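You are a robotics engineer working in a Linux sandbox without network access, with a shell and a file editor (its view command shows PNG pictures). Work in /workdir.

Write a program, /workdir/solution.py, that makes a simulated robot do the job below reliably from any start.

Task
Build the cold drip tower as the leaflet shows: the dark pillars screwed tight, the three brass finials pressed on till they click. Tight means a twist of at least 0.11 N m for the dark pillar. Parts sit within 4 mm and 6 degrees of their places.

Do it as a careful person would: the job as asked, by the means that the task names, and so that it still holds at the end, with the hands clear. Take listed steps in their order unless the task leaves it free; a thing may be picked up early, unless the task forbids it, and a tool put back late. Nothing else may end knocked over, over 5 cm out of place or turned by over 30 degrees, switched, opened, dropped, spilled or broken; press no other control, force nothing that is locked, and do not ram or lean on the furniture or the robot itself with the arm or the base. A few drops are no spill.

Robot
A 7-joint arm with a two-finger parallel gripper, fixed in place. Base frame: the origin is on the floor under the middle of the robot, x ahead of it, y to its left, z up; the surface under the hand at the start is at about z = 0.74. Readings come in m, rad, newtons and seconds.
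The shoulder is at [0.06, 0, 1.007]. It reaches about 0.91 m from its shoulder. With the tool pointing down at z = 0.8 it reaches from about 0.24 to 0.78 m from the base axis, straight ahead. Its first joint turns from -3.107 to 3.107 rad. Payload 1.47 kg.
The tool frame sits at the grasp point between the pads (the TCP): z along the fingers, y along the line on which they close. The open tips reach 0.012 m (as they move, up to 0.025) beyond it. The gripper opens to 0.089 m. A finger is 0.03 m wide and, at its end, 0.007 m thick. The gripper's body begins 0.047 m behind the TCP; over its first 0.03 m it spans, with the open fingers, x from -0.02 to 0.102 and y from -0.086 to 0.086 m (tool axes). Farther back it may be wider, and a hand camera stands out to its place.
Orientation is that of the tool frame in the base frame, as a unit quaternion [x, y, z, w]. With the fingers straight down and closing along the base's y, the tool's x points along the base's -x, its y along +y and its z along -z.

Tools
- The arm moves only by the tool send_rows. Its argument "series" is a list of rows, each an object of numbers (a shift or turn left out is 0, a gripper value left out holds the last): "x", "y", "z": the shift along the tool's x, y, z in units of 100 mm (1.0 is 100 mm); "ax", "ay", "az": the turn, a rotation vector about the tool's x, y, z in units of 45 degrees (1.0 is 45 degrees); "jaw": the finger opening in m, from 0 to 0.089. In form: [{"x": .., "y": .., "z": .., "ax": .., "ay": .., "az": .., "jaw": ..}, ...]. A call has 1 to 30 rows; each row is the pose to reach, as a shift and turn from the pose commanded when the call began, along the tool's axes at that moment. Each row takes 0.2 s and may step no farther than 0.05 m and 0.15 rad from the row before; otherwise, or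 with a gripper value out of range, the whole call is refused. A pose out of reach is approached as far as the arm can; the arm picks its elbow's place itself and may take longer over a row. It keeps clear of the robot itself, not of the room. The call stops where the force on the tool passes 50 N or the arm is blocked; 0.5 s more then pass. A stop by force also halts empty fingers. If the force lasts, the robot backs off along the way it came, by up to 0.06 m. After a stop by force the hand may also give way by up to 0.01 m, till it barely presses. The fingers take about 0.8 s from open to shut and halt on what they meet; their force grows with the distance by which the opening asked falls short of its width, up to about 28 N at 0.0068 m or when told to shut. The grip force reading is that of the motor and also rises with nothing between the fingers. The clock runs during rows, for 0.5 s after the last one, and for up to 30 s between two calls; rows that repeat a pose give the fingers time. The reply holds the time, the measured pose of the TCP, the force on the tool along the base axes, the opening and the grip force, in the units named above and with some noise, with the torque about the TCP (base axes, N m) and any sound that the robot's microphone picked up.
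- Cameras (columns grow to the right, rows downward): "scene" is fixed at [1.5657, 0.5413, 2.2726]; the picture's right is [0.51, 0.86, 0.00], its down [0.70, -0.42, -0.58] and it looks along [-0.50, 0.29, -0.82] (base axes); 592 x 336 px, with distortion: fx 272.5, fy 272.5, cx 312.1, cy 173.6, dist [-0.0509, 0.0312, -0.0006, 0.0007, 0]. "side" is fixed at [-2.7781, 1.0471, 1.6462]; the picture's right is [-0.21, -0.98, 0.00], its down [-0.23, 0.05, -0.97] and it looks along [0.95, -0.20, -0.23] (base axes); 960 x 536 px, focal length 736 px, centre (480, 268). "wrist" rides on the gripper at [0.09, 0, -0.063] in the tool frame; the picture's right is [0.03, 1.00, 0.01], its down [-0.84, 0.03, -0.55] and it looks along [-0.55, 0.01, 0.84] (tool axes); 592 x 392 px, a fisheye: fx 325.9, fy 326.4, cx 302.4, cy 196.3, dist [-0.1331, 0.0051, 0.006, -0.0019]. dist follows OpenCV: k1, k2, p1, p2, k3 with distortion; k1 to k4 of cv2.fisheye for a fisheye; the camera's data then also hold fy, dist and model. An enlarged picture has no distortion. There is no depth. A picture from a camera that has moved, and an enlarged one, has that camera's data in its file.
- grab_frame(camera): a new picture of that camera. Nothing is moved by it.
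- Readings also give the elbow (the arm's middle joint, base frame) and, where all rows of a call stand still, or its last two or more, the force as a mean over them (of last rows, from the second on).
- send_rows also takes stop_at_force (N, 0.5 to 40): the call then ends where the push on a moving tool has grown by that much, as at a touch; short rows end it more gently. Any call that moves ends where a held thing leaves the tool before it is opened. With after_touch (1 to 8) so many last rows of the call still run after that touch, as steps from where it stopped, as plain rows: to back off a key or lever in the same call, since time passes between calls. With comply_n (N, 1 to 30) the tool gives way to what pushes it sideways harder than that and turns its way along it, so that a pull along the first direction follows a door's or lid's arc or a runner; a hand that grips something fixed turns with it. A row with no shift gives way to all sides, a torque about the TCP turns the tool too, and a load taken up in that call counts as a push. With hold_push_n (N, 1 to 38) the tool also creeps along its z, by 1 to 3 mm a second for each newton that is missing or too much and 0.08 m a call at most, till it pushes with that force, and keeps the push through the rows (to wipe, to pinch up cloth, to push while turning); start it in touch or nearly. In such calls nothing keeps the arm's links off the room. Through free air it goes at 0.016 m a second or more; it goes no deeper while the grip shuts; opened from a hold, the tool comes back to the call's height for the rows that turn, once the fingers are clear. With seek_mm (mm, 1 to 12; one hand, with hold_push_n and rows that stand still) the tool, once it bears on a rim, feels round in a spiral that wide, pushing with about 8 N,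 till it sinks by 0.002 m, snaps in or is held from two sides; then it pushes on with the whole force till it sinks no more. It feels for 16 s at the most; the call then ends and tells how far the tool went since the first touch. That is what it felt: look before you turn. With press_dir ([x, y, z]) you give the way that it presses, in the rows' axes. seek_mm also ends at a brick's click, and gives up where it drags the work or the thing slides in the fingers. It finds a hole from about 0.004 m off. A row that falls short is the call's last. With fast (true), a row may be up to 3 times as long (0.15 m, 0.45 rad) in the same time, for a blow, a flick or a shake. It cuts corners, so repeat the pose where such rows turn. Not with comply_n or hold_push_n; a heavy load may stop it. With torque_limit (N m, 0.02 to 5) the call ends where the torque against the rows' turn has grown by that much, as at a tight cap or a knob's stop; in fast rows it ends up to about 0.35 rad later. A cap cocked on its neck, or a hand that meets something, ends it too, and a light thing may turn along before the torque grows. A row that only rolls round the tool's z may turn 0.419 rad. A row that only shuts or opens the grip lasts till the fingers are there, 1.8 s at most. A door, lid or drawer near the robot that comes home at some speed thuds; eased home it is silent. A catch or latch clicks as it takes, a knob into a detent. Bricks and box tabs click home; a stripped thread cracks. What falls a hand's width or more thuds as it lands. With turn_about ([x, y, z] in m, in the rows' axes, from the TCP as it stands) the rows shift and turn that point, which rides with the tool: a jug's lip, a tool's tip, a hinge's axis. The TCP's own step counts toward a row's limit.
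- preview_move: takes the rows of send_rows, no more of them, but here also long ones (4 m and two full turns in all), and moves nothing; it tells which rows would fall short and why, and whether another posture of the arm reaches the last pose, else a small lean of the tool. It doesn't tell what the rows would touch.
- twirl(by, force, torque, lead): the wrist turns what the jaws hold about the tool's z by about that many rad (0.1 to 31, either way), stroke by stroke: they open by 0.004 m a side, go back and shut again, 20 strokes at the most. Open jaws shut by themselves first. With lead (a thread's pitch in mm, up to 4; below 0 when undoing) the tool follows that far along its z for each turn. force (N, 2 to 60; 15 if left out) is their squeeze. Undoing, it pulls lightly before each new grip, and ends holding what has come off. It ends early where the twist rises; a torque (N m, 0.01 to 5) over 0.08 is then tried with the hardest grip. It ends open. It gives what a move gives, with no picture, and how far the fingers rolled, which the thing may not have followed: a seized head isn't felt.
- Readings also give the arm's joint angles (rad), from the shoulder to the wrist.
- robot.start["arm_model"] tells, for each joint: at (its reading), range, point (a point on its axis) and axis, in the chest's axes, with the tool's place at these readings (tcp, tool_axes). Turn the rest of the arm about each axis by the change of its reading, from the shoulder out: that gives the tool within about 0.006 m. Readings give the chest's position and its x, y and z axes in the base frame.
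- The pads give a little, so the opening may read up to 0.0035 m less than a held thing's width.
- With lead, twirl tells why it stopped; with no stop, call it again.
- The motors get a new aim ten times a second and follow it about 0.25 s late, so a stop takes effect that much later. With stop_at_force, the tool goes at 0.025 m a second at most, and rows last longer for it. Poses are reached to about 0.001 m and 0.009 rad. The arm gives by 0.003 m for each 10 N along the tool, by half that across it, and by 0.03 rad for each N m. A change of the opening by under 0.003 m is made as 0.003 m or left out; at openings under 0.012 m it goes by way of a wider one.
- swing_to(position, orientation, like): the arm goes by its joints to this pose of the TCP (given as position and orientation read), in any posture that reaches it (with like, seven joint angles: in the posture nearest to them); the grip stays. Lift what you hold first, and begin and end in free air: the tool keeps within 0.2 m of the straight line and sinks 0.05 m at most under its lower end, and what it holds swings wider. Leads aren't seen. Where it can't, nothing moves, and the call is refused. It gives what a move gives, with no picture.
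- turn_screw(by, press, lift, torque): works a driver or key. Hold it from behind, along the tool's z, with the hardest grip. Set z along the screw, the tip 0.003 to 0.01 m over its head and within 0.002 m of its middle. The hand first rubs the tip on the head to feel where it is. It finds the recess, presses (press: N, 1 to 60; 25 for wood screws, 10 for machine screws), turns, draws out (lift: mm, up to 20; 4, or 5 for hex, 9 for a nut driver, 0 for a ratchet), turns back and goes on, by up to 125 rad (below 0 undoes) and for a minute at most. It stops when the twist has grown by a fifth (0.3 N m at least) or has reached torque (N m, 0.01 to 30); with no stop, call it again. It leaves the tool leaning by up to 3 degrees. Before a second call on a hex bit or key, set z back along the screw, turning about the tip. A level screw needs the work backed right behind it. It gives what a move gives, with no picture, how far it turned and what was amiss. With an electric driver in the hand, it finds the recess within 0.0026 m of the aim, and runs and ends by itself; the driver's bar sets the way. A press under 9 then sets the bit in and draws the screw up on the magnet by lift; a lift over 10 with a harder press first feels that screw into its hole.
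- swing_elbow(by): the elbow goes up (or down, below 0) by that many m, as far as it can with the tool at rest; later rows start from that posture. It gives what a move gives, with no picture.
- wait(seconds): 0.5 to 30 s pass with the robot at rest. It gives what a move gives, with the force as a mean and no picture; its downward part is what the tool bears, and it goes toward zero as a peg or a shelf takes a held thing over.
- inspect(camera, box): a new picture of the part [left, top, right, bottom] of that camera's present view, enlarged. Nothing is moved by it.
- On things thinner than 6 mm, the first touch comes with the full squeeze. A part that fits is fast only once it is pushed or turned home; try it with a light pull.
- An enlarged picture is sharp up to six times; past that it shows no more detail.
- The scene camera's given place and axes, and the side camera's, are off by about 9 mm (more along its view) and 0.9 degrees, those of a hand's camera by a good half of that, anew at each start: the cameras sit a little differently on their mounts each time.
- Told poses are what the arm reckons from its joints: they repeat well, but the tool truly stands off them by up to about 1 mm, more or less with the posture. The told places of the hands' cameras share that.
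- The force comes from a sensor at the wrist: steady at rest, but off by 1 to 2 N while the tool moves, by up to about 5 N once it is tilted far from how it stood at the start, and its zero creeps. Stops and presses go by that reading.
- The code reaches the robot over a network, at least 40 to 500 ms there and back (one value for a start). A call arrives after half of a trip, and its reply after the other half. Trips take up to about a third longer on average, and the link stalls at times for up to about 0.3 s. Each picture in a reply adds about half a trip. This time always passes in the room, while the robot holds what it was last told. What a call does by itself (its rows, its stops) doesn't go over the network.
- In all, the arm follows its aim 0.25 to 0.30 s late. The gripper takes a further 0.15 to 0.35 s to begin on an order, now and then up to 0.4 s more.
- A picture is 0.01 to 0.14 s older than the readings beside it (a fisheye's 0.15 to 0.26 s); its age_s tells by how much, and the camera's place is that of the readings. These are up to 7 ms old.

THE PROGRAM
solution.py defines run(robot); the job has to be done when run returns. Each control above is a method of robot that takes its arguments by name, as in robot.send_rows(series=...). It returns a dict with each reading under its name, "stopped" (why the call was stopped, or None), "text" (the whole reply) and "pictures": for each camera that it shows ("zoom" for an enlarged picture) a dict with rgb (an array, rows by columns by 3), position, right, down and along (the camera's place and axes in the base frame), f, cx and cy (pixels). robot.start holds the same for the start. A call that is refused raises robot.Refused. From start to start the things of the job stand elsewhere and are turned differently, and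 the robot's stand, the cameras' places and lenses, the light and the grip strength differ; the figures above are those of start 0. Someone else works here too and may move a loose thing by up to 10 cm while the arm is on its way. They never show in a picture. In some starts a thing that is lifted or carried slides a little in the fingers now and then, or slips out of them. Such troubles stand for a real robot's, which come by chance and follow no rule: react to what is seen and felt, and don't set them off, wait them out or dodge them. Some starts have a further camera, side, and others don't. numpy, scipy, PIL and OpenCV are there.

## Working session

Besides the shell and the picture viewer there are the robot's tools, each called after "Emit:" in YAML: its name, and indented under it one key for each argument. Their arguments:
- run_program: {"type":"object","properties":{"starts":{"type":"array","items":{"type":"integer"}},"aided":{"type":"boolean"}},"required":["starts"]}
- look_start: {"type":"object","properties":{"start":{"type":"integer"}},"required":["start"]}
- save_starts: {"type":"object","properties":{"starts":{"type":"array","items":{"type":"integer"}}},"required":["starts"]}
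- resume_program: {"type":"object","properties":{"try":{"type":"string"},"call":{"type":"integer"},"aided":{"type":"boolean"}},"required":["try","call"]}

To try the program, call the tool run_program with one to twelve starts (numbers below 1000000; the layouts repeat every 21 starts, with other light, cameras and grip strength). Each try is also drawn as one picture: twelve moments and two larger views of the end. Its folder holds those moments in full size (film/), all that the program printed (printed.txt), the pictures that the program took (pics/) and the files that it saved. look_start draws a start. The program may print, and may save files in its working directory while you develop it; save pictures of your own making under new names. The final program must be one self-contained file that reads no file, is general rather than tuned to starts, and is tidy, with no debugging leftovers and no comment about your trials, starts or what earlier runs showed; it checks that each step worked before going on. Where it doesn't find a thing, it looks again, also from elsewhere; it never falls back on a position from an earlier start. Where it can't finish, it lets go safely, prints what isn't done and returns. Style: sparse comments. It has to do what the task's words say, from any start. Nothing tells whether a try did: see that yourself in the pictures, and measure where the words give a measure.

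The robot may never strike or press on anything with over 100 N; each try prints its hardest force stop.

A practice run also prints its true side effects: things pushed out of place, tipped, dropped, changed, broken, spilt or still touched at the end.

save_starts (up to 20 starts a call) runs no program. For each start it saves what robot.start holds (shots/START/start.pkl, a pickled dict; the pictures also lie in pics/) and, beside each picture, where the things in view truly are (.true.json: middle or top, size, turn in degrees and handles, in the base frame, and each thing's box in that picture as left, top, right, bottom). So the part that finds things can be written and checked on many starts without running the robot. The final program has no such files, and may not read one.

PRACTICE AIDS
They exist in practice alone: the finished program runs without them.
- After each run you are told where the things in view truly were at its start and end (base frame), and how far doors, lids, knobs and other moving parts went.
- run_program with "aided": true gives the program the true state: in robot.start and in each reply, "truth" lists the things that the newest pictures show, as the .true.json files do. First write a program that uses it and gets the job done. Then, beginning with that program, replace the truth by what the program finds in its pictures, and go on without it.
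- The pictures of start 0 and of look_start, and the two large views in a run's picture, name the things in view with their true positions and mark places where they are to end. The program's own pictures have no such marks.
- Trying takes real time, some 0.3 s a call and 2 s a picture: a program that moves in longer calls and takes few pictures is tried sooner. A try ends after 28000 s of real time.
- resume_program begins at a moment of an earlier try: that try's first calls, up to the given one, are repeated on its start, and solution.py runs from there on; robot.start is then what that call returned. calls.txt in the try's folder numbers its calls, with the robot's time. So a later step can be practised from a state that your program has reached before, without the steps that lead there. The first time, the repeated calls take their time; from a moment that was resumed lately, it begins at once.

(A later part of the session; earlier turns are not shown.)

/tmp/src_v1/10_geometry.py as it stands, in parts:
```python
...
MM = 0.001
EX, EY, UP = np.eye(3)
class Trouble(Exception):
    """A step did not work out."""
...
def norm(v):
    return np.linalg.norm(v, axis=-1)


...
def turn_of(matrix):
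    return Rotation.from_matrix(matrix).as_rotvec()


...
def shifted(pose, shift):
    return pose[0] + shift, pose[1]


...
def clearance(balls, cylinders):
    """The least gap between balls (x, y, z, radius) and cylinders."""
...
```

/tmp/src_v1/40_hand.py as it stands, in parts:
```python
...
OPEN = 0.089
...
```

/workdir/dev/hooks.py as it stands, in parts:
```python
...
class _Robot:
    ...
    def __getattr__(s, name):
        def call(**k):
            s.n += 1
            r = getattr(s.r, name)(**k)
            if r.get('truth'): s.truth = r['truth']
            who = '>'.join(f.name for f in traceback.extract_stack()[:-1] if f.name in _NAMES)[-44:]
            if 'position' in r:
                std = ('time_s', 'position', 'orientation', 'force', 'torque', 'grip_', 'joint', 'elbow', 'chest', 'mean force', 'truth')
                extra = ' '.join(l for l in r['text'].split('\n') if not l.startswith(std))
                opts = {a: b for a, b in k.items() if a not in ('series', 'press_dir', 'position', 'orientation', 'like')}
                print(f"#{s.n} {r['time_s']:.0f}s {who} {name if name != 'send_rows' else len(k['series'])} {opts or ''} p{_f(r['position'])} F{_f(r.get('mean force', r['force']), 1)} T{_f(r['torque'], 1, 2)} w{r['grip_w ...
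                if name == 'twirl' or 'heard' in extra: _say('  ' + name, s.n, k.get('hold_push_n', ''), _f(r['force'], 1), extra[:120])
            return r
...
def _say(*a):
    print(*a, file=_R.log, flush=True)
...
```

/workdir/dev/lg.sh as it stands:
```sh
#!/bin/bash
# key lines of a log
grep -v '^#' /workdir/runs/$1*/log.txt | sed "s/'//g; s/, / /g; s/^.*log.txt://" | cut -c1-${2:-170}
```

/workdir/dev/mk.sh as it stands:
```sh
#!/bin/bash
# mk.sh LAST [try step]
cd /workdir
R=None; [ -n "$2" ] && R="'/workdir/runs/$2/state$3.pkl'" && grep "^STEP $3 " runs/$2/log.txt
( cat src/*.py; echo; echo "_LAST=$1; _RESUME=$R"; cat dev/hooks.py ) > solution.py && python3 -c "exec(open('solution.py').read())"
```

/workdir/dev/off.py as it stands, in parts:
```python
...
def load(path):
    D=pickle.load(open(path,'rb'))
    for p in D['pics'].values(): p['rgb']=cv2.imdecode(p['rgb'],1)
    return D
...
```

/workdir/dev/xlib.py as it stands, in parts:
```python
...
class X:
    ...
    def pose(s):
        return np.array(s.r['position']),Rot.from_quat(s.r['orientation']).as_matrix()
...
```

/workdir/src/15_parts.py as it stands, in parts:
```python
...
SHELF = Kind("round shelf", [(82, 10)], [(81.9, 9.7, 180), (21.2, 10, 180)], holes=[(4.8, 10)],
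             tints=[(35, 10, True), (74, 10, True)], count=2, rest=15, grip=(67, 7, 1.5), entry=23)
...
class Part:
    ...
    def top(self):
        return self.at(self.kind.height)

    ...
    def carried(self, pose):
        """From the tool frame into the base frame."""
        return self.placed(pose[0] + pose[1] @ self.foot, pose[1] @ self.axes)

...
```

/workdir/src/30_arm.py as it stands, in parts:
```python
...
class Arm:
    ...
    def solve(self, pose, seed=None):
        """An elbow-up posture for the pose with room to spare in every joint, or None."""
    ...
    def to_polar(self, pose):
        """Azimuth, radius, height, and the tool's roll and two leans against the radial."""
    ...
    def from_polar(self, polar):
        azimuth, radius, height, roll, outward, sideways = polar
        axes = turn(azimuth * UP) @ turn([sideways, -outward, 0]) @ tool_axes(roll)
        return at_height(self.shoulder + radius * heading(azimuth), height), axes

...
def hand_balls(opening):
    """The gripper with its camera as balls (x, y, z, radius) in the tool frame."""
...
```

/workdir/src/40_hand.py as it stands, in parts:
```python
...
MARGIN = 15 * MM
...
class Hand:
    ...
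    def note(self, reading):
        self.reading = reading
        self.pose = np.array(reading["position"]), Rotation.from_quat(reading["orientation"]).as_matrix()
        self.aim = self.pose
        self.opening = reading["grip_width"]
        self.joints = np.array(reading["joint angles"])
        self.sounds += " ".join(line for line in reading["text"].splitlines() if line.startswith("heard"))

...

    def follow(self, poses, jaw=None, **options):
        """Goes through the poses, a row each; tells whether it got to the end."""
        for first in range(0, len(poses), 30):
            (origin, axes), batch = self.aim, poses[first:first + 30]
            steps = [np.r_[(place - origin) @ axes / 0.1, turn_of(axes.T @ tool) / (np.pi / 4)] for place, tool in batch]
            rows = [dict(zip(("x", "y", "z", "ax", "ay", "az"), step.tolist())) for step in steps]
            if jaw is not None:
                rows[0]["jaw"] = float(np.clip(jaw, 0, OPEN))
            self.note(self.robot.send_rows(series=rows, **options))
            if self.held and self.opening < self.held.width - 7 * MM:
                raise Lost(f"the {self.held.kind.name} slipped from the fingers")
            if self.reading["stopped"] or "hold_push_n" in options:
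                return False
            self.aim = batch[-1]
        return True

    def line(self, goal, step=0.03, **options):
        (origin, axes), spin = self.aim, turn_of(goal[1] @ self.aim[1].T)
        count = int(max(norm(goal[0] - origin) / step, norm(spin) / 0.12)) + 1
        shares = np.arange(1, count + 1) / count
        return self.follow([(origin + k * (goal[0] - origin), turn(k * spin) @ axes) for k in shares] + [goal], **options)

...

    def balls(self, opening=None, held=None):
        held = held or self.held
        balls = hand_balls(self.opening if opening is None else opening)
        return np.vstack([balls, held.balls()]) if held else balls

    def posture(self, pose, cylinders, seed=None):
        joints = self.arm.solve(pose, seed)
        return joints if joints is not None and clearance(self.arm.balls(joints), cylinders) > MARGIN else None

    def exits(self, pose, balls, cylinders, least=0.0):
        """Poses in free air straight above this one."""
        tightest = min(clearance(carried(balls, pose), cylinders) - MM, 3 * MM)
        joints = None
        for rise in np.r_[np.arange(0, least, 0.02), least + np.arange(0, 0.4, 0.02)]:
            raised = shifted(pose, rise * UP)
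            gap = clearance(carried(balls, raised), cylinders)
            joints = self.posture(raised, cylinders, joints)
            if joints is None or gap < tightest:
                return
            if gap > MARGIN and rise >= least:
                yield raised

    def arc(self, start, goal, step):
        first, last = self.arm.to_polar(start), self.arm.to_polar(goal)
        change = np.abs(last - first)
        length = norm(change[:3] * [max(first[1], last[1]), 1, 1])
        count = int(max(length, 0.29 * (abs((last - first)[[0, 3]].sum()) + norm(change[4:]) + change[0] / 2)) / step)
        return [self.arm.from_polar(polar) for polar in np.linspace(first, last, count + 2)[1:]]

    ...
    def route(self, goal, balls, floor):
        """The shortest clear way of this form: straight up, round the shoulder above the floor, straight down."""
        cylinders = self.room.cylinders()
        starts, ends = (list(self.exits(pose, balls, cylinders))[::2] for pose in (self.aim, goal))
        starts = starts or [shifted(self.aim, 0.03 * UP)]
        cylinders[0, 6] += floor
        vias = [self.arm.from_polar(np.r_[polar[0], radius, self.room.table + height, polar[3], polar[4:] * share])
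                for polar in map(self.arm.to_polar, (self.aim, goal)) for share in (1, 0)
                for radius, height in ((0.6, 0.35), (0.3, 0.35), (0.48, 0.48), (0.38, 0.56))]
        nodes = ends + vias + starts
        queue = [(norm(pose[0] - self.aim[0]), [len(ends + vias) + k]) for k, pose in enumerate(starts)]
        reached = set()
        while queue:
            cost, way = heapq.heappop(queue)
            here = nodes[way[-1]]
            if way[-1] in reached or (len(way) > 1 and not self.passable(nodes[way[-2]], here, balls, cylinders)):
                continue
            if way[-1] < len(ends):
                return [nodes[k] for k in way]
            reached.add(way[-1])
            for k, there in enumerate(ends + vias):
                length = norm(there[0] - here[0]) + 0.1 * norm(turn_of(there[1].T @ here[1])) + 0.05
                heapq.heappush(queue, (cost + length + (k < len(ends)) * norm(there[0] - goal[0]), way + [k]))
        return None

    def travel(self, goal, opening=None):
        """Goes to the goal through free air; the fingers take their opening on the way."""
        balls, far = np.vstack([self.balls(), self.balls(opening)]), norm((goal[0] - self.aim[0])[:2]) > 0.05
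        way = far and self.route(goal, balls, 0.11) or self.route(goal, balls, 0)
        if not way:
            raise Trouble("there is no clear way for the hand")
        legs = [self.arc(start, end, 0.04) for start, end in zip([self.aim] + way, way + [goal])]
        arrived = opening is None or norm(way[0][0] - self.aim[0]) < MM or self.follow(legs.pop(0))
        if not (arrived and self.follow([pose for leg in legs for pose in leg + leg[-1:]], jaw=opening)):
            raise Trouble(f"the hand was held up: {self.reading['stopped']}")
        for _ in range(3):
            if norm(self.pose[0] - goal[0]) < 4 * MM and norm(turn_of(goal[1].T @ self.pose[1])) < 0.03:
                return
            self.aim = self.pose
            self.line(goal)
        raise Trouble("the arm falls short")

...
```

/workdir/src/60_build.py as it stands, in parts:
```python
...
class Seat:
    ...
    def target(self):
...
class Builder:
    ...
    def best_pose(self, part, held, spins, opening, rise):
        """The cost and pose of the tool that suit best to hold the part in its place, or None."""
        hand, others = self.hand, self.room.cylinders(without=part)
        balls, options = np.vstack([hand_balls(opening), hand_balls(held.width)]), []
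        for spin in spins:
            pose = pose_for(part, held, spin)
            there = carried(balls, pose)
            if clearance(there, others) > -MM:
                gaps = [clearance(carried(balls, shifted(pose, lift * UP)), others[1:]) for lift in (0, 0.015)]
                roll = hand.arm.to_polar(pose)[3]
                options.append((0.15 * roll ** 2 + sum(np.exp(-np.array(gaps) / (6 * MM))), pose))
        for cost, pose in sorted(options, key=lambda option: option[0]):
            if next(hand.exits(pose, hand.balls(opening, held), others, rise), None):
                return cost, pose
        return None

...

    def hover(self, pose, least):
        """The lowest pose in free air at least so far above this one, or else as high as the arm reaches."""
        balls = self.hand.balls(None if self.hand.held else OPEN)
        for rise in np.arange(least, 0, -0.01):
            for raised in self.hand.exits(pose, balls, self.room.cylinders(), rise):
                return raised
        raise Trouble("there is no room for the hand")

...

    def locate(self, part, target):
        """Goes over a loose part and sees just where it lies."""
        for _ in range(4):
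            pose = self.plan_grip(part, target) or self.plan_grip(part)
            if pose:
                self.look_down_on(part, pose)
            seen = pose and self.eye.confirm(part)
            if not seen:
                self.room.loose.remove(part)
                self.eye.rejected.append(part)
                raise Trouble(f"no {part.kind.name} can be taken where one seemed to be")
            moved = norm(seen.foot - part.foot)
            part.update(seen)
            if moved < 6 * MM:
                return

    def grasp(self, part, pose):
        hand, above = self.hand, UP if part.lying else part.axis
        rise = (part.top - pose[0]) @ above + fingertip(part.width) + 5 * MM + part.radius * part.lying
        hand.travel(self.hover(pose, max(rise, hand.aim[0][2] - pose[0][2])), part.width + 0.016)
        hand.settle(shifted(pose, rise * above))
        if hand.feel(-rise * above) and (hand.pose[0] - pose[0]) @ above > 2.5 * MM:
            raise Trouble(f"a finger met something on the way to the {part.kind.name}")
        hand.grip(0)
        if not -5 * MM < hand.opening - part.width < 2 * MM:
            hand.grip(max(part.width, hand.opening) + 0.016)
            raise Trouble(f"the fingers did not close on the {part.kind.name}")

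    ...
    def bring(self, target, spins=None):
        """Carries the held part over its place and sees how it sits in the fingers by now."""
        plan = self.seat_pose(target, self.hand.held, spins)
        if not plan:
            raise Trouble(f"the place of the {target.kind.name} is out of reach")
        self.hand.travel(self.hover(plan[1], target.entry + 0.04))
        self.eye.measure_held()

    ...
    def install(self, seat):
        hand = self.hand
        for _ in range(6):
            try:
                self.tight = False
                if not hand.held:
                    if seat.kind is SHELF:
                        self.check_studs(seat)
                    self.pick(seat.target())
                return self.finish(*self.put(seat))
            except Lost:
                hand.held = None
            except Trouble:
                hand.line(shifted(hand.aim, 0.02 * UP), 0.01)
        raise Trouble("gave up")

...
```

```bash
cd /workdir && dev/lg.sh 017 | head -40; grep '^#' runs/017_start3/log.txt | sed -n '14,40p' | cut -c1-200
```

```text
STEP 12 brass finial after call 314 cpu 0
  confirm 316 finial (1.0 [365.7,591.1,757.8] moved [2.0,-1.9,0.0] axis [-0.294,0.953,0.071])
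  held 327 finial 0.92 foot moved [0.5,0.4,-0.8] turned [-0.0,-0.013,-0.0]
  measure 328 shelf True 0.79 [599.2,192.4,1046.1] moved [0.4,-1.1,0.0] axis [0.0,0.0] spin 28.2
  lowered 332 True [-0.1,-0.2,1.6] F [0.4,0.3,1.1]
  send_rows 344 20 [1.0,1.2,18.7] heard: snap
STEP 13 brass finial after call 345 cpu 2
  confirm 348 finial (1.0 [169.0,444.7,757.8] moved [-1.7,1.5,0.0] axis [0.979,0.19,0.071])
  held 357 finial 0.91 foot moved [0.2,-0.0,-0.9] turned [-0.0,-0.01,-0.0]
  measure 358 shelf True 0.81 [600.2,193.1,1046.1] moved [1.0,0.7,0.0] axis [-0.0,0.0] spin 27.3
  lowered 363 True [-0.0,-0.1,1.6] F [0.3,-0.1,0.4]
  send_rows 375 20 [-1.0,0.4,17.7] heard: snap
STEP 14 brass finial after call 376 cpu 5
  TROUBLE 376 there is no room for the hand
  TROUBLE 377 there is no room for the hand
  TROUBLE 378 there is no room for the hand
  TROUBLE 379 there is no room for the hand
  TROUBLE 380 there is no room for the hand
  TROUBLE 381 there is no room for the hand
  TROUBLE 382 gave up
Traceback (most recent call last):
  File "solution.py" line 1474 in run
    _run(_R); _say(END _R.n)
    ~~~~^^^^
  File "solution.py" line 1377 in run
    Builder(robot).build()
    ~~~~~~~~~~~~~~~~~~~~^^
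  File "solution.py" line 1373 in build
    self.install(seat)
    ~~~~~~~~~~~~^^^^^^
  File "solution.py" line 1457 in _inst
    return _install(s seat)
  File "solution.py" line 1345 in install
    raise Trouble("gave up")
<run_path>.Trouble: gave up

#331 872s put>lower>settle 2  p[654.4,239.7,1093.9] F[0.5,0.0,-0.4] T[-0.01,0.03,-0.05] w20.3 q[1.2,0.8,-0.7,1.2,-1.0,1.5,1.9] 
#332 875s put>lower>feel 11 {'stop_at_force': 4} p[654.4,239.5,1080.5] F[0.4,0.3,1.1] T[0.0,0.04,-0.04] w20.3 q[1.2,0.9,-0.7,1.2,-1.0,1.5,1.9] stopped in row 10: the force on the tool changed by as mu
#333 877s put>release>grip 2  p[654.1,240.5,1080.7] F[0.4,0.3,0.4] T[-0.01,0.04,-0.04] w32.3 q[1.2,0.9,-0.7,1.2,-1.0,1.5,1.9] 
#334 878s put>release 4  p[654.0,240.0,1100.7] F[0.4,0.5,0.1] T[0.0,0.04,-0.08] w32.3 q[1.2,0.8,-0.7,1.2,-1.0,1.5,1.9] 
#335 879s finish>press>travel 1  p[654.1,240.2,1120.9] F[0.7,0.2,0.0] T[-0.02,0.03,-0.1] w32.3 q[1.2,0.8,-0.7,1.2,-1.0,1.5,1.8] 
#336 881s finish>press>travel 4  p[657.6,238.1,1122.9] F[0.5,0.3,-0.1] T[-0.02,0.03,-0.08] w0.0 q[1.2,0.8,-0.7,1.2,-1.0,1.5,1.8] 
#337 882s finish>press>grip 2  p[657.7,238.1,1123.0] F[0.5,0.3,-0.1] T[-0.02,0.03,-0.09] w0.0 q[1.2,0.8,-0.7,1.2,-1.0,1.5,1.8] 
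#338 884s finish>press>settle 5 {'stop_at_force': 5} p[657.8,238.0,1105.9] F[0.6,0.3,0.1] T[-0.01,0.04,-0.08] w0.0 q[1.2,0.8,-0.7,1.2,-1.0,1.5,1.9] 
#339 885s finish>press>settle 2  p[655.9,236.9,1106.0] F[0.3,0.3,-0.1] T[-0.03,0.02,-0.05] w0.0 q[1.2,0.8,-0.7,1.2,-1.0,1.5,1.9] 
#340 886s finish>press>settle 2  p[656.6,235.9,1105.9] F[0.5,0.4,0.0] T[-0.02,0.02,-0.08] w0.0 q[1.2,0.8,-0.7,1.2,-1.0,1.5,1.9] 
#341 887s finish>press>settle 2  p[656.5,236.0,1105.9] F[0.6,0.2,0.0] T[-0.02,0.03,-0.07] w0.0 q[1.2,0.8,-0.7,1.2,-1.0,1.5,1.9] 
#342 889s finish>press>feel 9 {'stop_at_force': 4} p[656.2,235.4,1100.0] F[0.7,0.5,1.4] T[0.02,0.04,-0.08] w0.0 q[1.2,0.8,-0.7,1.2,-1.0,1.5,1.9] stopped in row 7: the force on the tool changed by as m
#343 891s finish>press 6 {'hold_push_n': 12} p[655.9,235.3,1099.6] F[1.0,0.6,9.4] T[-0.09,-0.03,-0.07] w0.0 q[1.2,0.9,-0.7,1.2,-1.0,1.5,1.9] 
#344 893s finish>press 6 {'hold_push_n': 20} p[656.4,235.2,1098.5] F[1.0,1.0,17.8] T[-0.16,-0.08,-0.05] w0.0 q[1.2,0.9,-0.7,1.2,-1.0,1.5,1.9] heard: snap
#345 895s finish>press 5  p[656.0,236.3,1114.9] F[0.4,0.2,0.0] T[-0.01,0.03,-0.05] w0.0 q[1.2,0.8,-0.7,1.2,-1.0,1.5,1.9] 
#346 896s pick>locate>look_down_on>travel 2  p[655.9,236.1,1155.2] F[0.4,-0.1,0.0] T[-0.01,0.03,-0.04] w0.0 q[1.2,0.8,-0.7,1.2,-1.1,1.6,1.8] 
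#347 903s pick>locate>look_down_on>travel 29  p[179.7,447.3,827.3] F[0.2,0.3,0.2] T[-0.05,0.02,0.0] w88.8 q[1.5,0.2,-0.2,2.2,0.1,0.7,1.0] 
#349 907s pick>grasp>travel 6  p[178.7,447.4,827.9] F[0.2,0.2,0.3] T[0.0,0.04,0.0] w36.0 q[1.5,0.2,-0.2,2.2,0.1,0.7,1.1] 
#350 909s pick>grasp>settle 7 {'stop_at_force': 5} p[178.8,447.2,797.9] F[0.3,0.3,-0.1] T[-0.05,0.04,0.0] w36.0 q[1.5,0.3,-0.2,2.3,0.1,0.6,1.1] 
#351 910s pick>grasp>settle 2  p[178.0,446.6,798.2] F[0.1,0.3,0.0] T[-0.05,0.01,0.0] w36.0 q[1.5,0.3,-0.2,2.3,0.1,0.6,1.1] 
#352 911s pick>grasp>settle 2  p[178.0,446.4,799.2] F[0.3,0.4,0.1] T[-0.06,0.04,0.0] w36.0 q[1.5,0.3,-0.2,2.3,0.1,0.6,1.1] 
#353 914s pick>grasp>feel 8 {'stop_at_force': 4} p[177.5,445.9,774.5] F[0.1,0.2,0.4] T[-0.04,0.01,0.01] w36.0 q[1.5,0.3,-0.2,2.3,0.1,0.6,1.1] 
#354 915s pick>grasp>grip 2  p[177.5,446.0,774.7] F[0.0,0.3,0.5] T[-0.05,0.0,0.0] w20.3 q[1.5,0.3,-0.2,2.3,0.1,0.6,1.1] 
#355 917s pick 7  p[177.3,446.4,805.1] F[0.2,0.3,-0.3] T[-0.05,0.02,0.0] w20.3 q[1.5,0.2,-0.2,2.3,0.1,0.6,1.1] 
#356 924s put>bring>travel 26  p[526.6,219.5,1130.4] F[0.2,-0.4,-0.4] T[0.02,-0.02,0.06] w20.3 q[1.6,-0.5,-1.2,2.7,-0.3,-0.7,-0.2] 
#359 927s put>lower>settle 9 {'stop_at_force': 5} p[529.1,221.6,1094.0] F[0.0,-0.4,-0.7] T[0.02,-0.03,0.06] w20.3 q[1.8,-0.5,-1.5,2.7,-0.4,-0.9,-0.3] 
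#360 928s put>lower>settle 2  p[528.5,222.6,1093.9] F[0.1,-0.4,-0.8] T[0.03,-0.03,0.07] w20.3 q[1.8,-0.5,-1.5,2.7,-0.4,-0.9,-0.3] 
```

```bash
cd /workdir && python3 - <<'EOF'
p='src/60_build.py'; s=open(p).read()
a=s.index('    def hover(self'); b=s.index('    def locate(self')
s=s[:a]+'''    def hover(self, pose, least, opening=None):
        """Goes to the lowest free pose at least so far above this one, or else as high as the arm reaches."""
        for rise in np.r_[least + np.arange(0, 0.2, 0.01), np.arange(least, 0, -0.01)]:
            if self.hand.fits(shifted(pose, rise * UP), opening):
                return self.hand.travel(shifted(pose, rise * UP), opening)
        raise Trouble("there is no room for the hand")

    def look_down_on(self, part, pose):
        self.hover(pose, part.top[2] - pose[0][2] + (0.13 if part.kind is SHELF else 0.07), OPEN)

'''+s[b:]
s=s.replace("hand.travel(self.hover(pose, max(rise, hand.aim[0][2] - pose[0][2])), part.width + 0.016)","self.hover(pose, max(rise, hand.aim[0][2] - pose[0][2]), part.width + 0.016)")
s=s.replace("self.hand.travel(self.hover(plan[1], target.entry + 0.04))","self.hover(plan[1], target.entry + 0.04)")
s=s.replace("hand.exits(pose, hand.balls(opening, held), others, rise)","hand.exits(pose, np.vstack([balls, held.balls()]), others, rise)")
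open(p,'w').write(s)
p='src/40_hand.py'; s=open(p).read()
a=s.index('    def balls(self'); b=s.index('    def posture(self')
s=s[:a]+'''    def balls(self, opening=None):
        """The hand and what it holds, with the fingers both as they are and at this opening."""
        balls = [hand_balls(width) for width in (self.opening, opening) if width is not None]
        return np.vstack(balls + [self.held.balls()] if self.held else balls)

'''+s[b:]
s=s.replace('''    def exits(self''','''    def fits(self, pose, opening=None):
        cylinders = self.room.cylinders()
        return clearance(carried(self.balls(opening), pose), cylinders) > MARGIN and self.posture(pose, cylinders) is not None

    def exits(self''')
s=s.replace("balls, far = np.vstack([self.balls(), self.balls(opening)]), norm","balls, far = self.balls(opening), norm")
open(p,'w').write(s)
p='src/50_eye.py'; s=open(p).read()
a=s.index('        cylinders = self.room.cylinders()\n        if self.hand.posture'); b=s.index('            return False\n        self.hand.travel(pose, OPEN)')
s=s[:a]+'        if not self.hand.fits(pose, OPEN):\n'+s[b:]
open(p,'w').write(s)
EOF
dev/mk.sh 20 017_start3 14
```

```text
STEP 14 brass finial after call 376 cpu 5
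```

Emit:
resume_program:
  try: "017_start3"
  call: 376
  aided: true

```text
start 3: the program ran to its end; ended at 1152 s after 105 calls; force stops 0; side effects: none; picture: runs/018_start3/film.png
truly, at the start (base frame, m): tower base middle [0.601, 0.195, 0.768], turned -63.0 degrees; glass carafe middle [0.488, -0.093, 0.799], turned -4.0 degrees; round shelf middle [0.304, 0.271, 0.77], turned -87.0 degrees; round shelf middle [0.476, 0.362, 0.77], turned -7.0 degrees; glass tube middle [0.357, 0.091, 0.795], turned -173.0 degrees; coffee basket middle [0.485, 0.112, 0.787], turned 30.0 degrees; pale pillar middle [0.723, 0.031, 0.852], turned -143.0 degrees; pale pillar middle [0.74, -0.003, 0.852], turned 57.0 degrees; pale pillar middle [0.807, -0.063, 0.852], turned -152.0 degrees; brass drip cup middle [0.82, -0.137, 0.802], turned -23.0 degrees; glass globe middle [0.093, 0.408, 0.805], turned 148.0 degrees; globe cover middle [0.249, 0.524, 0.767], turned 25.0 degrees; dark pillar middle [0.658, 0.01, 0.836], turned -87.0 degrees; dark pillar middle [0.699, -0.04, 0.836], turned -19.0 degrees; dark pillar middle [0.74, -0.09, 0.836], turned -122.0 degrees; brass finial middle [0.179, 0.394, 0.759], turned -60.0 degrees
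truly, at the end (base frame, m): tower base middle [0.601, 0.194, 0.768], turned -63.0 degrees; glass carafe middle [0.601, 0.194, 0.829], turned 36.0 degrees; round shelf middle [0.6, 0.194, 1.052], turned -63.0 degrees; round shelf middle [0.601, 0.194, 0.901], turned -63.0 degrees; glass tube middle [0.601, 0.193, 0.94], turned -173.0 degrees; coffee basket middle [0.602, 0.192, 0.959], turned 171.0 degrees; pale pillar middle [0.54, 0.232, 0.988], turned -52.0 degrees; pale pillar middle [0.597, 0.123, 0.988], turned 67.0 degrees; pale pillar middle [0.664, 0.226, 0.988], turned -121.0 degrees; brass drip cup middle [0.602, 0.194, 1.048], turned 7.0 degrees; glass globe middle [0.602, 0.193, 1.117], turned 78.0 degrees; globe cover middle [0.249, 0.524, 0.767], turned 25.0 degrees; dark pillar middle [0.664, 0.227, 0.845], turned -58.0 degrees; dark pillar middle [0.541, 0.233, 0.845], turned -31.0 degrees; dark pillar middle [0.597, 0.123, 0.845], turned -126.0 degrees; brass finial middle [0.597, 0.123, 1.071], turned -102.0 degrees
Traceback (most recent call last):
  File "solution.py", line 1475, in run
    _run(_R); _say('END', _R.n)
    ~~~~^^^^
  File "solution.py", line 1378, in run
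    Builder(robot).build()
    ~~~~~~~~~~~~~~~~~~~~^^
  File "solution.py", line 1374, in build
    self.install(seat)
    ~~~~~~~~~~~~^^^^^^
  File "solution.py", line 1458, in _inst
    return _install(s, seat)
  File "solution.py", line 1346, in install
    raise Trouble("gave up")
<run_path>.Trouble: gave up
```

```bash
cd /workdir && dev/lg.sh 018 | head -60
```

```text
STEP 14 brass finial after call 376 cpu 0
  confirm 379 finial (1.0 [178.3,393.9,757.8] moved [2.9,-0.3,-0.0] axis [-0.503,0.862,0.071])
  held 389 finial 1.0 foot moved [-0.1,-0.1,-1.3] turned [-0.0,-0.006,0.0]
  measure 390 shelf True 0.94 [599.8,194.6,1046.1] moved [-0.5,1.5,-0.0] axis [-0.0,0.0] spin 28.0
  lowered 395 True [-0.0,-0.3,1.7] F [-0.3,-0.1,0.8]
  send_rows 406 20 [-1.1,-0.1,19.8] heard: snap
STEP 15 brass drip cup after call 407 cpu 6
  confirm 410 cup (0.97 [819.7,-136.3,800.7] moved [0.3,0.2,0.0] axis [0.0,-0.0,1.0])
  held 420 cup 0.99 foot moved [-0.1,0.2,-2.0] turned [0.0,-0.009,0.0]
  measure 421 shelf True 0.93 [600.0,193.7,1046.1] moved [0.2,-0.9,0.0] axis [-0.0,0.0] spin 28.0
  lowered 423 True [0.8,-0.1,1.8] F [0.2,0.1,-2.0]
  measure 428 cup True 0.62 [600.8,193.5,1020.2] moved [0.2,-0.1,0.0] axis [0.0,0.0] spin 29.7
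STEP 16 glass globe after call 428 cpu 10
  confirm 431 globe (0.72 [91.5,406.9,803.9] moved [0.1,0.1,0.0] axis [0.001,0.0,1.0])
  held 441 globe 0.91 foot moved [0.1,0.3,-1.1] turned [-0.0,-0.005,0.0]
  measure 442 shelf True 0.83 [599.6,193.2,1046.1] moved [-0.4,-0.5,0.0] axis [-0.0,0.0] spin 28.0
  measure 443 cup False 0.0 [600.5,193.0,1020.2] moved [0.0,0.0,0.0] axis [0.0,0.0] spin 29.7
  lowered 446 True [0.2,0.6,1.5] F [-0.1,-0.1,-1.9]
  measure 451 globe True 0.69 [600.6,193.3,1060.2] moved [-0.1,0.1,0.0] axis [0.0,-0.0] spin -70.0
STEP 17 globe cover after call 451 cpu 12
  TROUBLE 455 the arm falls short
  TROUBLE 460 the arm falls short
  TROUBLE 465 the arm falls short
  TROUBLE 470 the arm falls short
  TROUBLE 475 the arm falls short
  TROUBLE 480 the arm falls short
  TROUBLE 481 gave up
Traceback (most recent call last):
  File "solution.py" line 1475 in run
    _run(_R); _say(END _R.n)
    ~~~~^^^^
  File "solution.py" line 1378 in run
    Builder(robot).build()
    ~~~~~~~~~~~~~~~~~~~~^^
  File "solution.py" line 1374 in build
    self.install(seat)
    ~~~~~~~~~~~~^^^^^^
  File "solution.py" line 1458 in _inst
    return _install(s seat)
  File "solution.py" line 1346 in install
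    raise Trouble("gave up")
<run_path>.Trouble: gave up
```

```bash
cd /workdir && grep '^#' runs/018_start3/log.txt | awk -F' ' '{n=substr($1,2)+0; if(n>=444 && n<=457) print}' | cut -c1-300
```

```text
#444 1096s put>lower>settle 7 {'stop_at_force': 5} p[598.7,192.8,1193.0] F[0.1,0.0,-2.0] T[-0.01,0.02,0.01] w57.9 q[2.8,-0.6,-1.9,1.0,-0.6,1.8,0.3] 
#445 1097s put>lower>settle 2  p[597.9,192.7,1191.6] F[0.1,0.1,-1.9] T[-0.01,0.01,0.01] w57.9 q[2.8,-0.6,-1.9,1.0,-0.6,1.8,0.3] 
#446 1100s put>lower>feel 12 {'stop_at_force': 4} p[598.4,193.0,1176.5] F[-0.1,-0.1,-1.9] T[0.03,-0.02,0.02] w57.9 q[2.7,-0.6,-1.8,1.1,-0.6,1.7,0.3] stopped in row 11: the force on the tool changed by as much as was asked; the commanded pose now lies on the row's line, as far along as the tool got
#447 1101s put>release>grip 2  p[598.3,193.0,1176.6] F[-0.0,-0.1,-0.4] T[0.0,0.02,0.01] w70.7 q[2.7,-0.6,-1.8,1.1,-0.6,1.7,0.3] 
#448 1103s put>release 4  p[598.2,192.6,1195.9] F[0.0,0.1,-0.2] T[-0.02,0.0,0.0] w70.4 q[2.8,-0.6,-1.9,0.9,-0.7,1.8,0.3] 
#449 1104s finish>look_down_on>hover>travel 1  p[598.0,193.4,1216.8] F[-0.1,-0.2,-0.1] T[0.01,-0.01,0.01] w70.4 q[3.0,-0.6,-1.9,0.7,-0.7,1.9,0.3] 
#450 1106s finish>look_down_on>hover>travel 4  p[598.4,192.8,1221.2] F[0.0,-0.0,-0.2] T[-0.03,0.01,0.0] w88.8 q[3.0,-0.6,-1.9,0.7,-0.7,1.9,0.2] 
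#452 1112s pick>locate>look_down_on>hover>travel 25  p[247.9,518.7,933.6] F[0.1,0.3,-0.1] T[-0.05,0.0,0.01] w88.8 q[3.1,-0.8,-1.6,2.0,-1.1,1.0,0.7] out of reach, approached as far as the arm can: row 22 (row 22: joint 1 at its end (1 is at the shoulder); short by 0.012 m and 0.0 rad)
#453 1113s pick>locate>look_down_on>hover>travel 4  p[248.7,518.4,929.7] F[0.2,0.0,-0.1] T[0.0,0.02,0.02] w88.8 q[3.1,-0.8,-1.6,2.0,-1.1,1.0,0.7] out of reach, approached as far as the arm can: row 1 (row 1: joint 1 at its end (1 is at the shoulder); short by 0.023 m and 0.0 rad)
#454 1114s pick>locate>look_down_on>hover>travel 4  p[248.9,518.1,926.0] F[0.3,0.5,-0.7] T[-0.04,0.03,0.01] w88.8 q[3.1,-0.9,-1.6,2.0,-1.1,1.0,0.7] out of reach, approached as far as the arm can: row 1 (row 1: joint 1 at its end (1 is at the shoulder); short by 0.022 m and 0.0 rad)
#455 1115s pick>locate>look_down_on>hover>travel 4  p[250.4,518.1,923.1] F[-0.1,-0.1,-0.3] T[0.03,-0.02,0.01] w88.8 q[3.1,-0.9,-1.6,2.0,-1.2,1.0,0.7] out of reach, approached as far as the arm can: row 1 (row 1: joint 1 at its end (1 is at the shoulder); short by 0.02 m and 0.0 rad)
#456 1116s  4  p[250.3,517.8,942.7] F[0.1,0.1,-0.3] T[0.0,0.01,0.01] w88.8 q[3.0,-0.9,-1.5,2.0,-1.1,1.1,0.7] 
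#457 1119s pick>locate>look_down_on>hover>travel 6  p[250.1,518.2,922.5] F[0.1,0.2,-0.5] T[-0.01,0.01,0.02] w88.8 q[3.1,-0.9,-1.6,2.0,-1.1,1.0,0.7] 
```

```bash
cd /workdir && grep -l preview runs/*/solution.py | head; grep -h -i -m6 "would\|preview" runs/00*/printed.txt | cut -c1-400 | head -12
```

```text
runs/008_start1/solution.py
{'stopped': None, 'text': 'would fall short: row 2 (row 2: the arm is stretched; short by 0.312 m and 0.0 rad; no clear posture reaches the last pose from here)', 'would fall short': 'row 2 (row 2: the arm is stretched; short by 0.312 m and 0.0 rad; no clear posture reaches the last pose from here)', 'pictures': {}}
```

```bash
cd /workdir && python3 - <<'EOF'
p='src/40_hand.py'; s=open(p).read()
s=s.replace('''    def follow(self, poses, jaw=None, **options):
        """Goes through the poses, a row each; tells whether it got to the end."""
        for first in range(0, len(poses), 30):
            (origin, axes), batch = self.aim, poses[first:first + 30]
            steps = [np.r_[(place - origin) @ axes / 0.1, turn_of(axes.T @ tool) / (np.pi / 4)] for place, tool in batch]
            rows = [dict(zip(("x", "y", "z", "ax", "ay", "az"), step.tolist())) for step in steps]
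''','''    def rows(self, poses):
        origin, axes = self.aim
        steps = [np.r_[(place - origin) @ axes / 0.1, turn_of(axes.T @ tool) / (np.pi / 4)] for place, tool in poses]
        return [dict(zip(("x", "y", "z", "ax", "ay", "az"), step.tolist())) for step in steps]

    def follow(self, poses, jaw=None, **options):
        """Goes through the poses, a row each; tells whether it got to the end."""
        for first in range(0, len(poses), 30):
            batch = poses[first:first + 30]
            rows = self.rows(batch)
''')
a=s.index('    def travel(self')
s=s[:a]+'''    def legs(self, goal, opening=None):
        """The poses along a clear way that the arm can go from its present posture, or None."""
        balls, far = self.balls(opening), norm((goal[0] - self.aim[0])[:2]) > 0.05
        way = far and self.route(goal, balls, 0.11) or self.route(goal, balls, 0)
        if not way:
            return None
        legs = [self.arc(start, end, 0.04) for start, end in zip([self.aim] + way, way + [goal])]
        poses = sum(legs, [])
        preview = self.robot.preview_move(series=self.rows(poses[::-(len(poses) // 30 + 1)][::-1]))
        return None if "short by" in preview["text"] else legs

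    def travel(self, goal, opening=None):
        """Goes to the goal through free air; the fingers take their opening on the way."""
        legs = self.legs(goal, opening)
        if not legs:
            self.unwind()
            legs = self.legs(goal, opening)
        if not legs:
            raise Trouble("there is no clear way for the hand")
        self.go_along(legs, opening)

    def go_along(self, legs, opening=None):
        goal = legs[-1][-1]
        arrived = opening is None or norm(legs[0][-1][0] - self.aim[0]) < MM or self.follow(legs.pop(0))
        if not (arrived and self.follow([pose for leg in legs for pose in leg + leg[-1:]], jaw=opening)):
            raise Trouble(f"the hand was held up: {self.reading['stopped']}")
        for _ in range(3):
            if norm(self.pose[0] - goal[0]) < 4 * MM and norm(turn_of(goal[1].T @ self.pose[1])) < 0.03:
                return
            self.aim = self.pose
            self.line(goal)
        raise Trouble("the arm falls short")

    @property
    def twisted(self):
        return max(abs(self.joints[2]), abs(self.joints[4]) - 1) > 1

    def unwind(self):
        """Rises well clear of everything and takes the posture with the elbow up and the camera outwards."""
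        azimuth, _, _, roll, _, _ = self.arm.to_polar(self.aim)
        for aside, radius in itertools.product((0, 0.4, -0.4, 0.8, -0.8, 1.2, -1.2), (0.38, 0.46)):
            spot, goal = (self.arm.from_polar([azimuth + aside, radius, self.room.table + 0.52, angle, 0, 0])
                          for angle in (np.clip(roll, -2.8, 2.8), 0))
            if clearance(np.r_[spot[0], 0.2][None], self.room.cylinders()) > 0 and (legs := self.legs(spot)):
                self.go_along(legs)
                return self.note(self.robot.swing_to(position=goal[0].tolist(), like=self.arm.solve(goal).tolist(),
                                                     orientation=Rotation.from_matrix(goal[1]).as_quat().tolist()))
        raise Trouble("the arm finds no way into free air")


'''
open(p,'w').write(s)
p='src/60_build.py'; s=open(p).read()
s=s.replace('''                self.tight = False
''','''                self.tight = False
                if hand.twisted:
                    hand.unwind()
''')
s=s.replace('''            self.install(seat)

''','''            self.install(seat)
        self.hand.unwind()

''')
open(p,'w').write(s)
p='dev/hooks.py'; s=open(p).read()
s=s.replace("            if 'position' in r:","""            if name == 'preview_move' and ('short by' in r['text'] or s.n % 100 < 4): _say('  preview', s.n, r['text'][:160])
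            if 'position' in r:""")
s=s.replace("if name == 'twirl' or 'heard' in extra:","if name in ('twirl', 'swing_to') or 'heard' in extra or 'reach' in extra or (r['stopped'] and 'stop_at_force' not in k):")
open(p,'w').write(s)
EOF
dev/mk.sh 20 018_start3 17
```

```text
STEP 17 globe cover after call 451 cpu 12
```

Emit:
resume_program:
  try: "018_start3"
  call: 451
  aided: true

```text
start 3: the program ran to its end; ended at 1159 s after 33 calls; force stops 0; side effects: none; picture: runs/019_start3/film.png
truly, at the start (base frame, m): tower base middle [0.601, 0.195, 0.768], turned -63.0 degrees; glass carafe middle [0.488, -0.093, 0.799], turned -4.0 degrees; round shelf middle [0.304, 0.271, 0.77], turned -87.0 degrees; round shelf middle [0.476, 0.362, 0.77], turned -7.0 degrees; glass tube middle [0.357, 0.091, 0.795], turned -173.0 degrees; coffee basket middle [0.485, 0.112, 0.787], turned 30.0 degrees; pale pillar middle [0.723, 0.031, 0.852], turned -143.0 degrees; pale pillar middle [0.74, -0.003, 0.852], turned 57.0 degrees; pale pillar middle [0.807, -0.063, 0.852], turned -152.0 degrees; brass drip cup middle [0.82, -0.137, 0.802], turned -23.0 degrees; glass globe middle [0.093, 0.408, 0.805], turned 148.0 degrees; globe cover middle [0.249, 0.524, 0.767], turned 25.0 degrees; dark pillar middle [0.658, 0.01, 0.836], turned -87.0 degrees; dark pillar middle [0.699, -0.04, 0.836], turned -19.0 degrees; dark pillar middle [0.74, -0.09, 0.836], turned -122.0 degrees; brass finial middle [0.179, 0.394, 0.759], turned -60.0 degrees
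truly, at the end (base frame, m): tower base middle [0.601, 0.194, 0.768], turned -63.0 degrees; glass carafe middle [0.601, 0.194, 0.829], turned 36.0 degrees; round shelf middle [0.6, 0.194, 1.052], turned -63.0 degrees; round shelf middle [0.601, 0.194, 0.901], turned -63.0 degrees; glass tube middle [0.601, 0.193, 0.94], turned -173.0 degrees; coffee basket middle [0.602, 0.192, 0.959], turned 171.0 degrees; pale pillar middle [0.54, 0.232, 0.988], turned -52.0 degrees; pale pillar middle [0.597, 0.123, 0.988], turned 67.0 degrees; pale pillar middle [0.664, 0.227, 0.988], turned -121.0 degrees; brass drip cup middle [0.602, 0.194, 1.048], turned 7.0 degrees; glass globe middle [0.602, 0.193, 1.117], turned 78.0 degrees; globe cover middle [0.602, 0.193, 1.181], turned -25.0 degrees; dark pillar middle [0.664, 0.227, 0.845], turned -58.0 degrees; dark pillar middle [0.541, 0.233, 0.845], turned -31.0 degrees; dark pillar middle [0.597, 0.123, 0.845], turned -126.0 degrees; brass finial middle [0.597, 0.123, 1.071], turned -102.0 degrees
```

```bash
cd /workdir && dev/lg.sh 019 | head -60; tail -5 runs/019_start3/calls.txt | cut -c1-100;  grep -c preview runs/019_start3/calls.txt
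```

```text
STEP 17 globe cover after call 451 cpu 0
  swing_to 454  [-0.1,0.2,-0.2] 
  confirm 457 cover (0.95 [247.7,523.7,766.1] moved [0.2,0.4,0.0] axis [-0.0,0.0,1.0])
  held 468 cover 0.95 foot moved [0.5,0.2,-0.8] turned [-0.0,0.011,0.0]
  measure 469 shelf True 0.95 [599.7,193.6,1046.1] moved [0.1,0.3,0.0] axis [-0.0,0.0] spin 28.0
  measure 470 globe True 0.83 [601.0,193.0,1060.2] moved [0.3,-0.6,0.0] axis [0.0,-0.0] spin -70.0
  lowered 475 True [-0.4,0.1,-0.4] F [0.3,-0.1,0.1]
  measure 481 cover True 0.93 [601.8,193.3,1163.7] moved [0.9,0.1,-0.0] axis [-0.0,-0.0] spin -50.1
  swing_to 484  [0.1,0.2,-0.1] 
END 484
480 1153.5 s send_rows
481 1153.7 s inspect
482 1154.2 s preview_move
483 1157.5 s send_rows
484 1158.5 s swing_to
6
```

View /workdir/runs/019_start3/film.png

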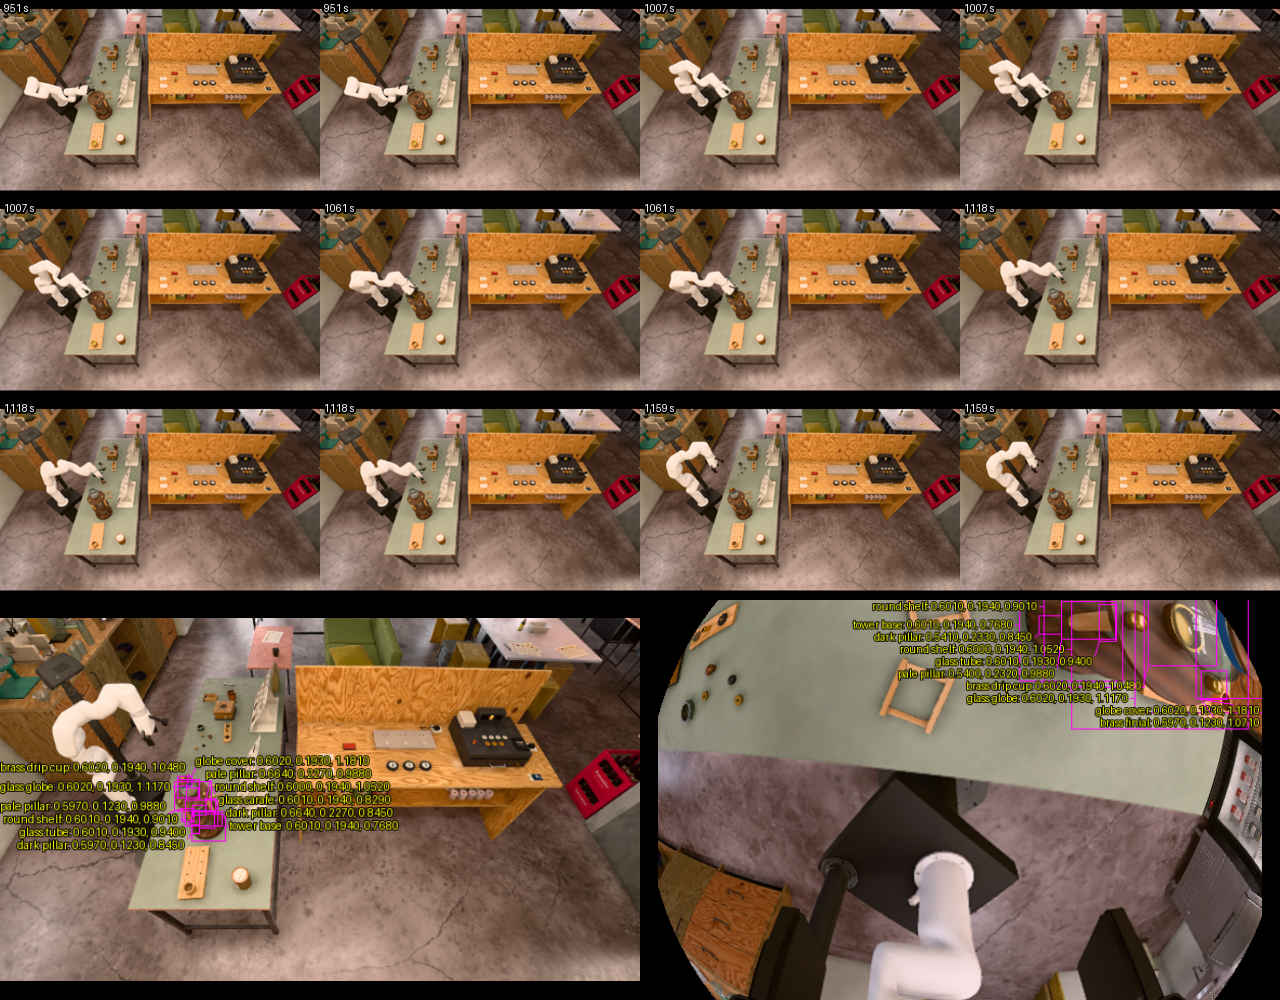

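```bash
cd /workdir && python3 - <<'EOF'
import json,glob,numpy as np
for k in range(21):
    T={}
    for f in glob.glob(f'shots/{k}/pics/*.true.json'):
        d=json.load(open(f))
        things=d if isinstance(d,list) else d.get('things',d)
        for t in things: T[(t['name'],tuple(np.round(t.get('middle',t.get('top')),3)))]=t
    r=lambda t:np.hypot(t['middle'][0]-0.06,t['middle'][1])
    b=[t for (n,_),t in T.items() if n=='tower base'][0]
    print(k,'s',round(b['size'][0]/0.178,2),'base r',round(r(b),2),'dark',sorted(round(float(r(t)),2) for (n,_),t in T.items() if n=='dark pillar'),'cup',[round(float(r(t)),2) for (n,_),t in T.items() if 'cup' in n])
EOF
```

```text
Traceback (most recent call last):
  File "<stdin>", line 7, in <module>
TypeError: unsupported operand type(s) for *: 'NoneType' and 'float'
```

```bash
cd /workdir && cat > dev/lay.py <<'EOF'
import json,glob,numpy as np,sys
for k in range(21):
    T={}
    for f in glob.glob(f'shots/{k}/**/*.true.json',recursive=True):
        d=json.load(open(f))
        things=d if isinstance(d,list) else d.get('things',d)
        for t in things:
            if 'middle' in t: T[(t['name'],tuple(np.round(t['middle'],3)))]=t
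    r=lambda t:round(float(np.hypot(t['middle'][0]-0.06,t['middle'][1])),2)
    b=[t for (n,_),t in T.items() if n=='tower base'][0]
    print(k,'s',round(b['size'][0]/0.178,2),'base',r(b),'dark',sorted(r(t) for (n,_),t in T.items() if n=='dark pillar'),'cup',[r(t) for (n,_),t in T.items() if 'cup' in n])
EOF
python3 dev/lay.py; head -c 600 shots/1/pics/*scene.true.json
```

```text
{"time_s": 0.0, "things": [{"name": "tower base", "centre": [0.53, 0.183, 0.757], "size": [0.169, 0.169, 0.033], "yaw": -60.0, "tilt": 0, "foot_top_z": [0.741, 0.773], "box": [200, 182, 231, 208]}, {"name": "glass carafe", "centre": [0.133, 0.48, 0.784], "size": [0.068, 0.068, 0.086], "yaw": -32.0, "tilt": 0, "foot_top_z": [0.741, 0.827], "box": [196, 133, 207, 148]}, {"name": "round shelf", "centre": [0.243, 0.317, 0.76], "size": [0.154, 0.154, 0.009], "yaw": 31.0, "tilt": 0, "foot_top_z": [0.755, 0.765], "box": [188, 154, 209, 171]}, {"name": "round shelf", "centre": [0.418, 0.419, 0.76], "sTraceback (most recent call last):
  File "/workdir/dev/lay.py", line 10, in <module>
    b=[t for (n,_),t in T.items() if n=='tower base'][0]
      ~~~~~~~~~~~~~~~~~~~~~~~~~~~~~~~~~~~~~~~~~~~~~~~^^^
IndexError: list index out of range
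```

```bash
cd /workdir && sed -i "s/'middle'/'centre'/g" dev/lay.py && python3 dev/lay.py; dev/mk.sh 20
```

```text
0 s 0.96 base 0.44 dark [0.52, 0.55, 0.58] cup [0.65]
1 s 0.95 base 0.5 dark [0.56, 0.61, 0.66] cup [0.74]
2 s 1.03 base 0.39 dark [0.55, 0.58, 0.61] cup [0.69]
3 s 1.09 base 0.58 dark [0.6, 0.64, 0.69] cup [0.77]
4 s 1.06 base 0.52 dark [0.58, 0.62, 0.67] cup [0.76]
5 s 0.97 base 0.55 dark [0.46, 0.51, 0.56] cup [0.64]
6 s 0.94 base 0.53 dark [0.59, 0.6, 0.61] cup [0.65]
7 s 0.97 base 0.52 dark [0.56, 0.61, 0.66] cup [0.74]
8 s 1.04 base 0.49 dark [0.49, 0.53, 0.56] cup [0.64]
9 s 0.94 base 0.52 dark [0.62, 0.63, 0.66] cup [0.72]
10 s 1.07 base 0.43 dark [0.47, 0.51, 0.56] cup [0.64]
11 s 1.08 base 0.52 dark [0.58, 0.6, 0.62] cup [0.69]
12 s 1.07 base 0.45 dark [0.59, 0.64, 0.68] cup [0.77]
13 s 1.09 base 0.52 dark [0.65, 0.66, 0.67] cup [0.73]
14 s 1.06 base 0.46 dark [0.55, 0.56, 0.58] cup [0.64]
15 s 1.09 base 0.36 dark [0.56, 0.57, 0.57] cup [0.62]
16 s 0.97 base 0.39 dark [0.59, 0.63, 0.67] cup [0.75]
17 s 1.02 base 0.47 dark [0.48, 0.51, 0.54] cup [0.62]
18 s 0.94 base 0.48 dark [0.64, 0.69, 0.75] cup [0.83]
19 s 1.06 base 0.44 dark [0.56, 0.58, 0.6] cup [0.67]
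20 s 0.97 base 0.49 dark [0.51, 0.55, 0.59] cup [0.66]
```

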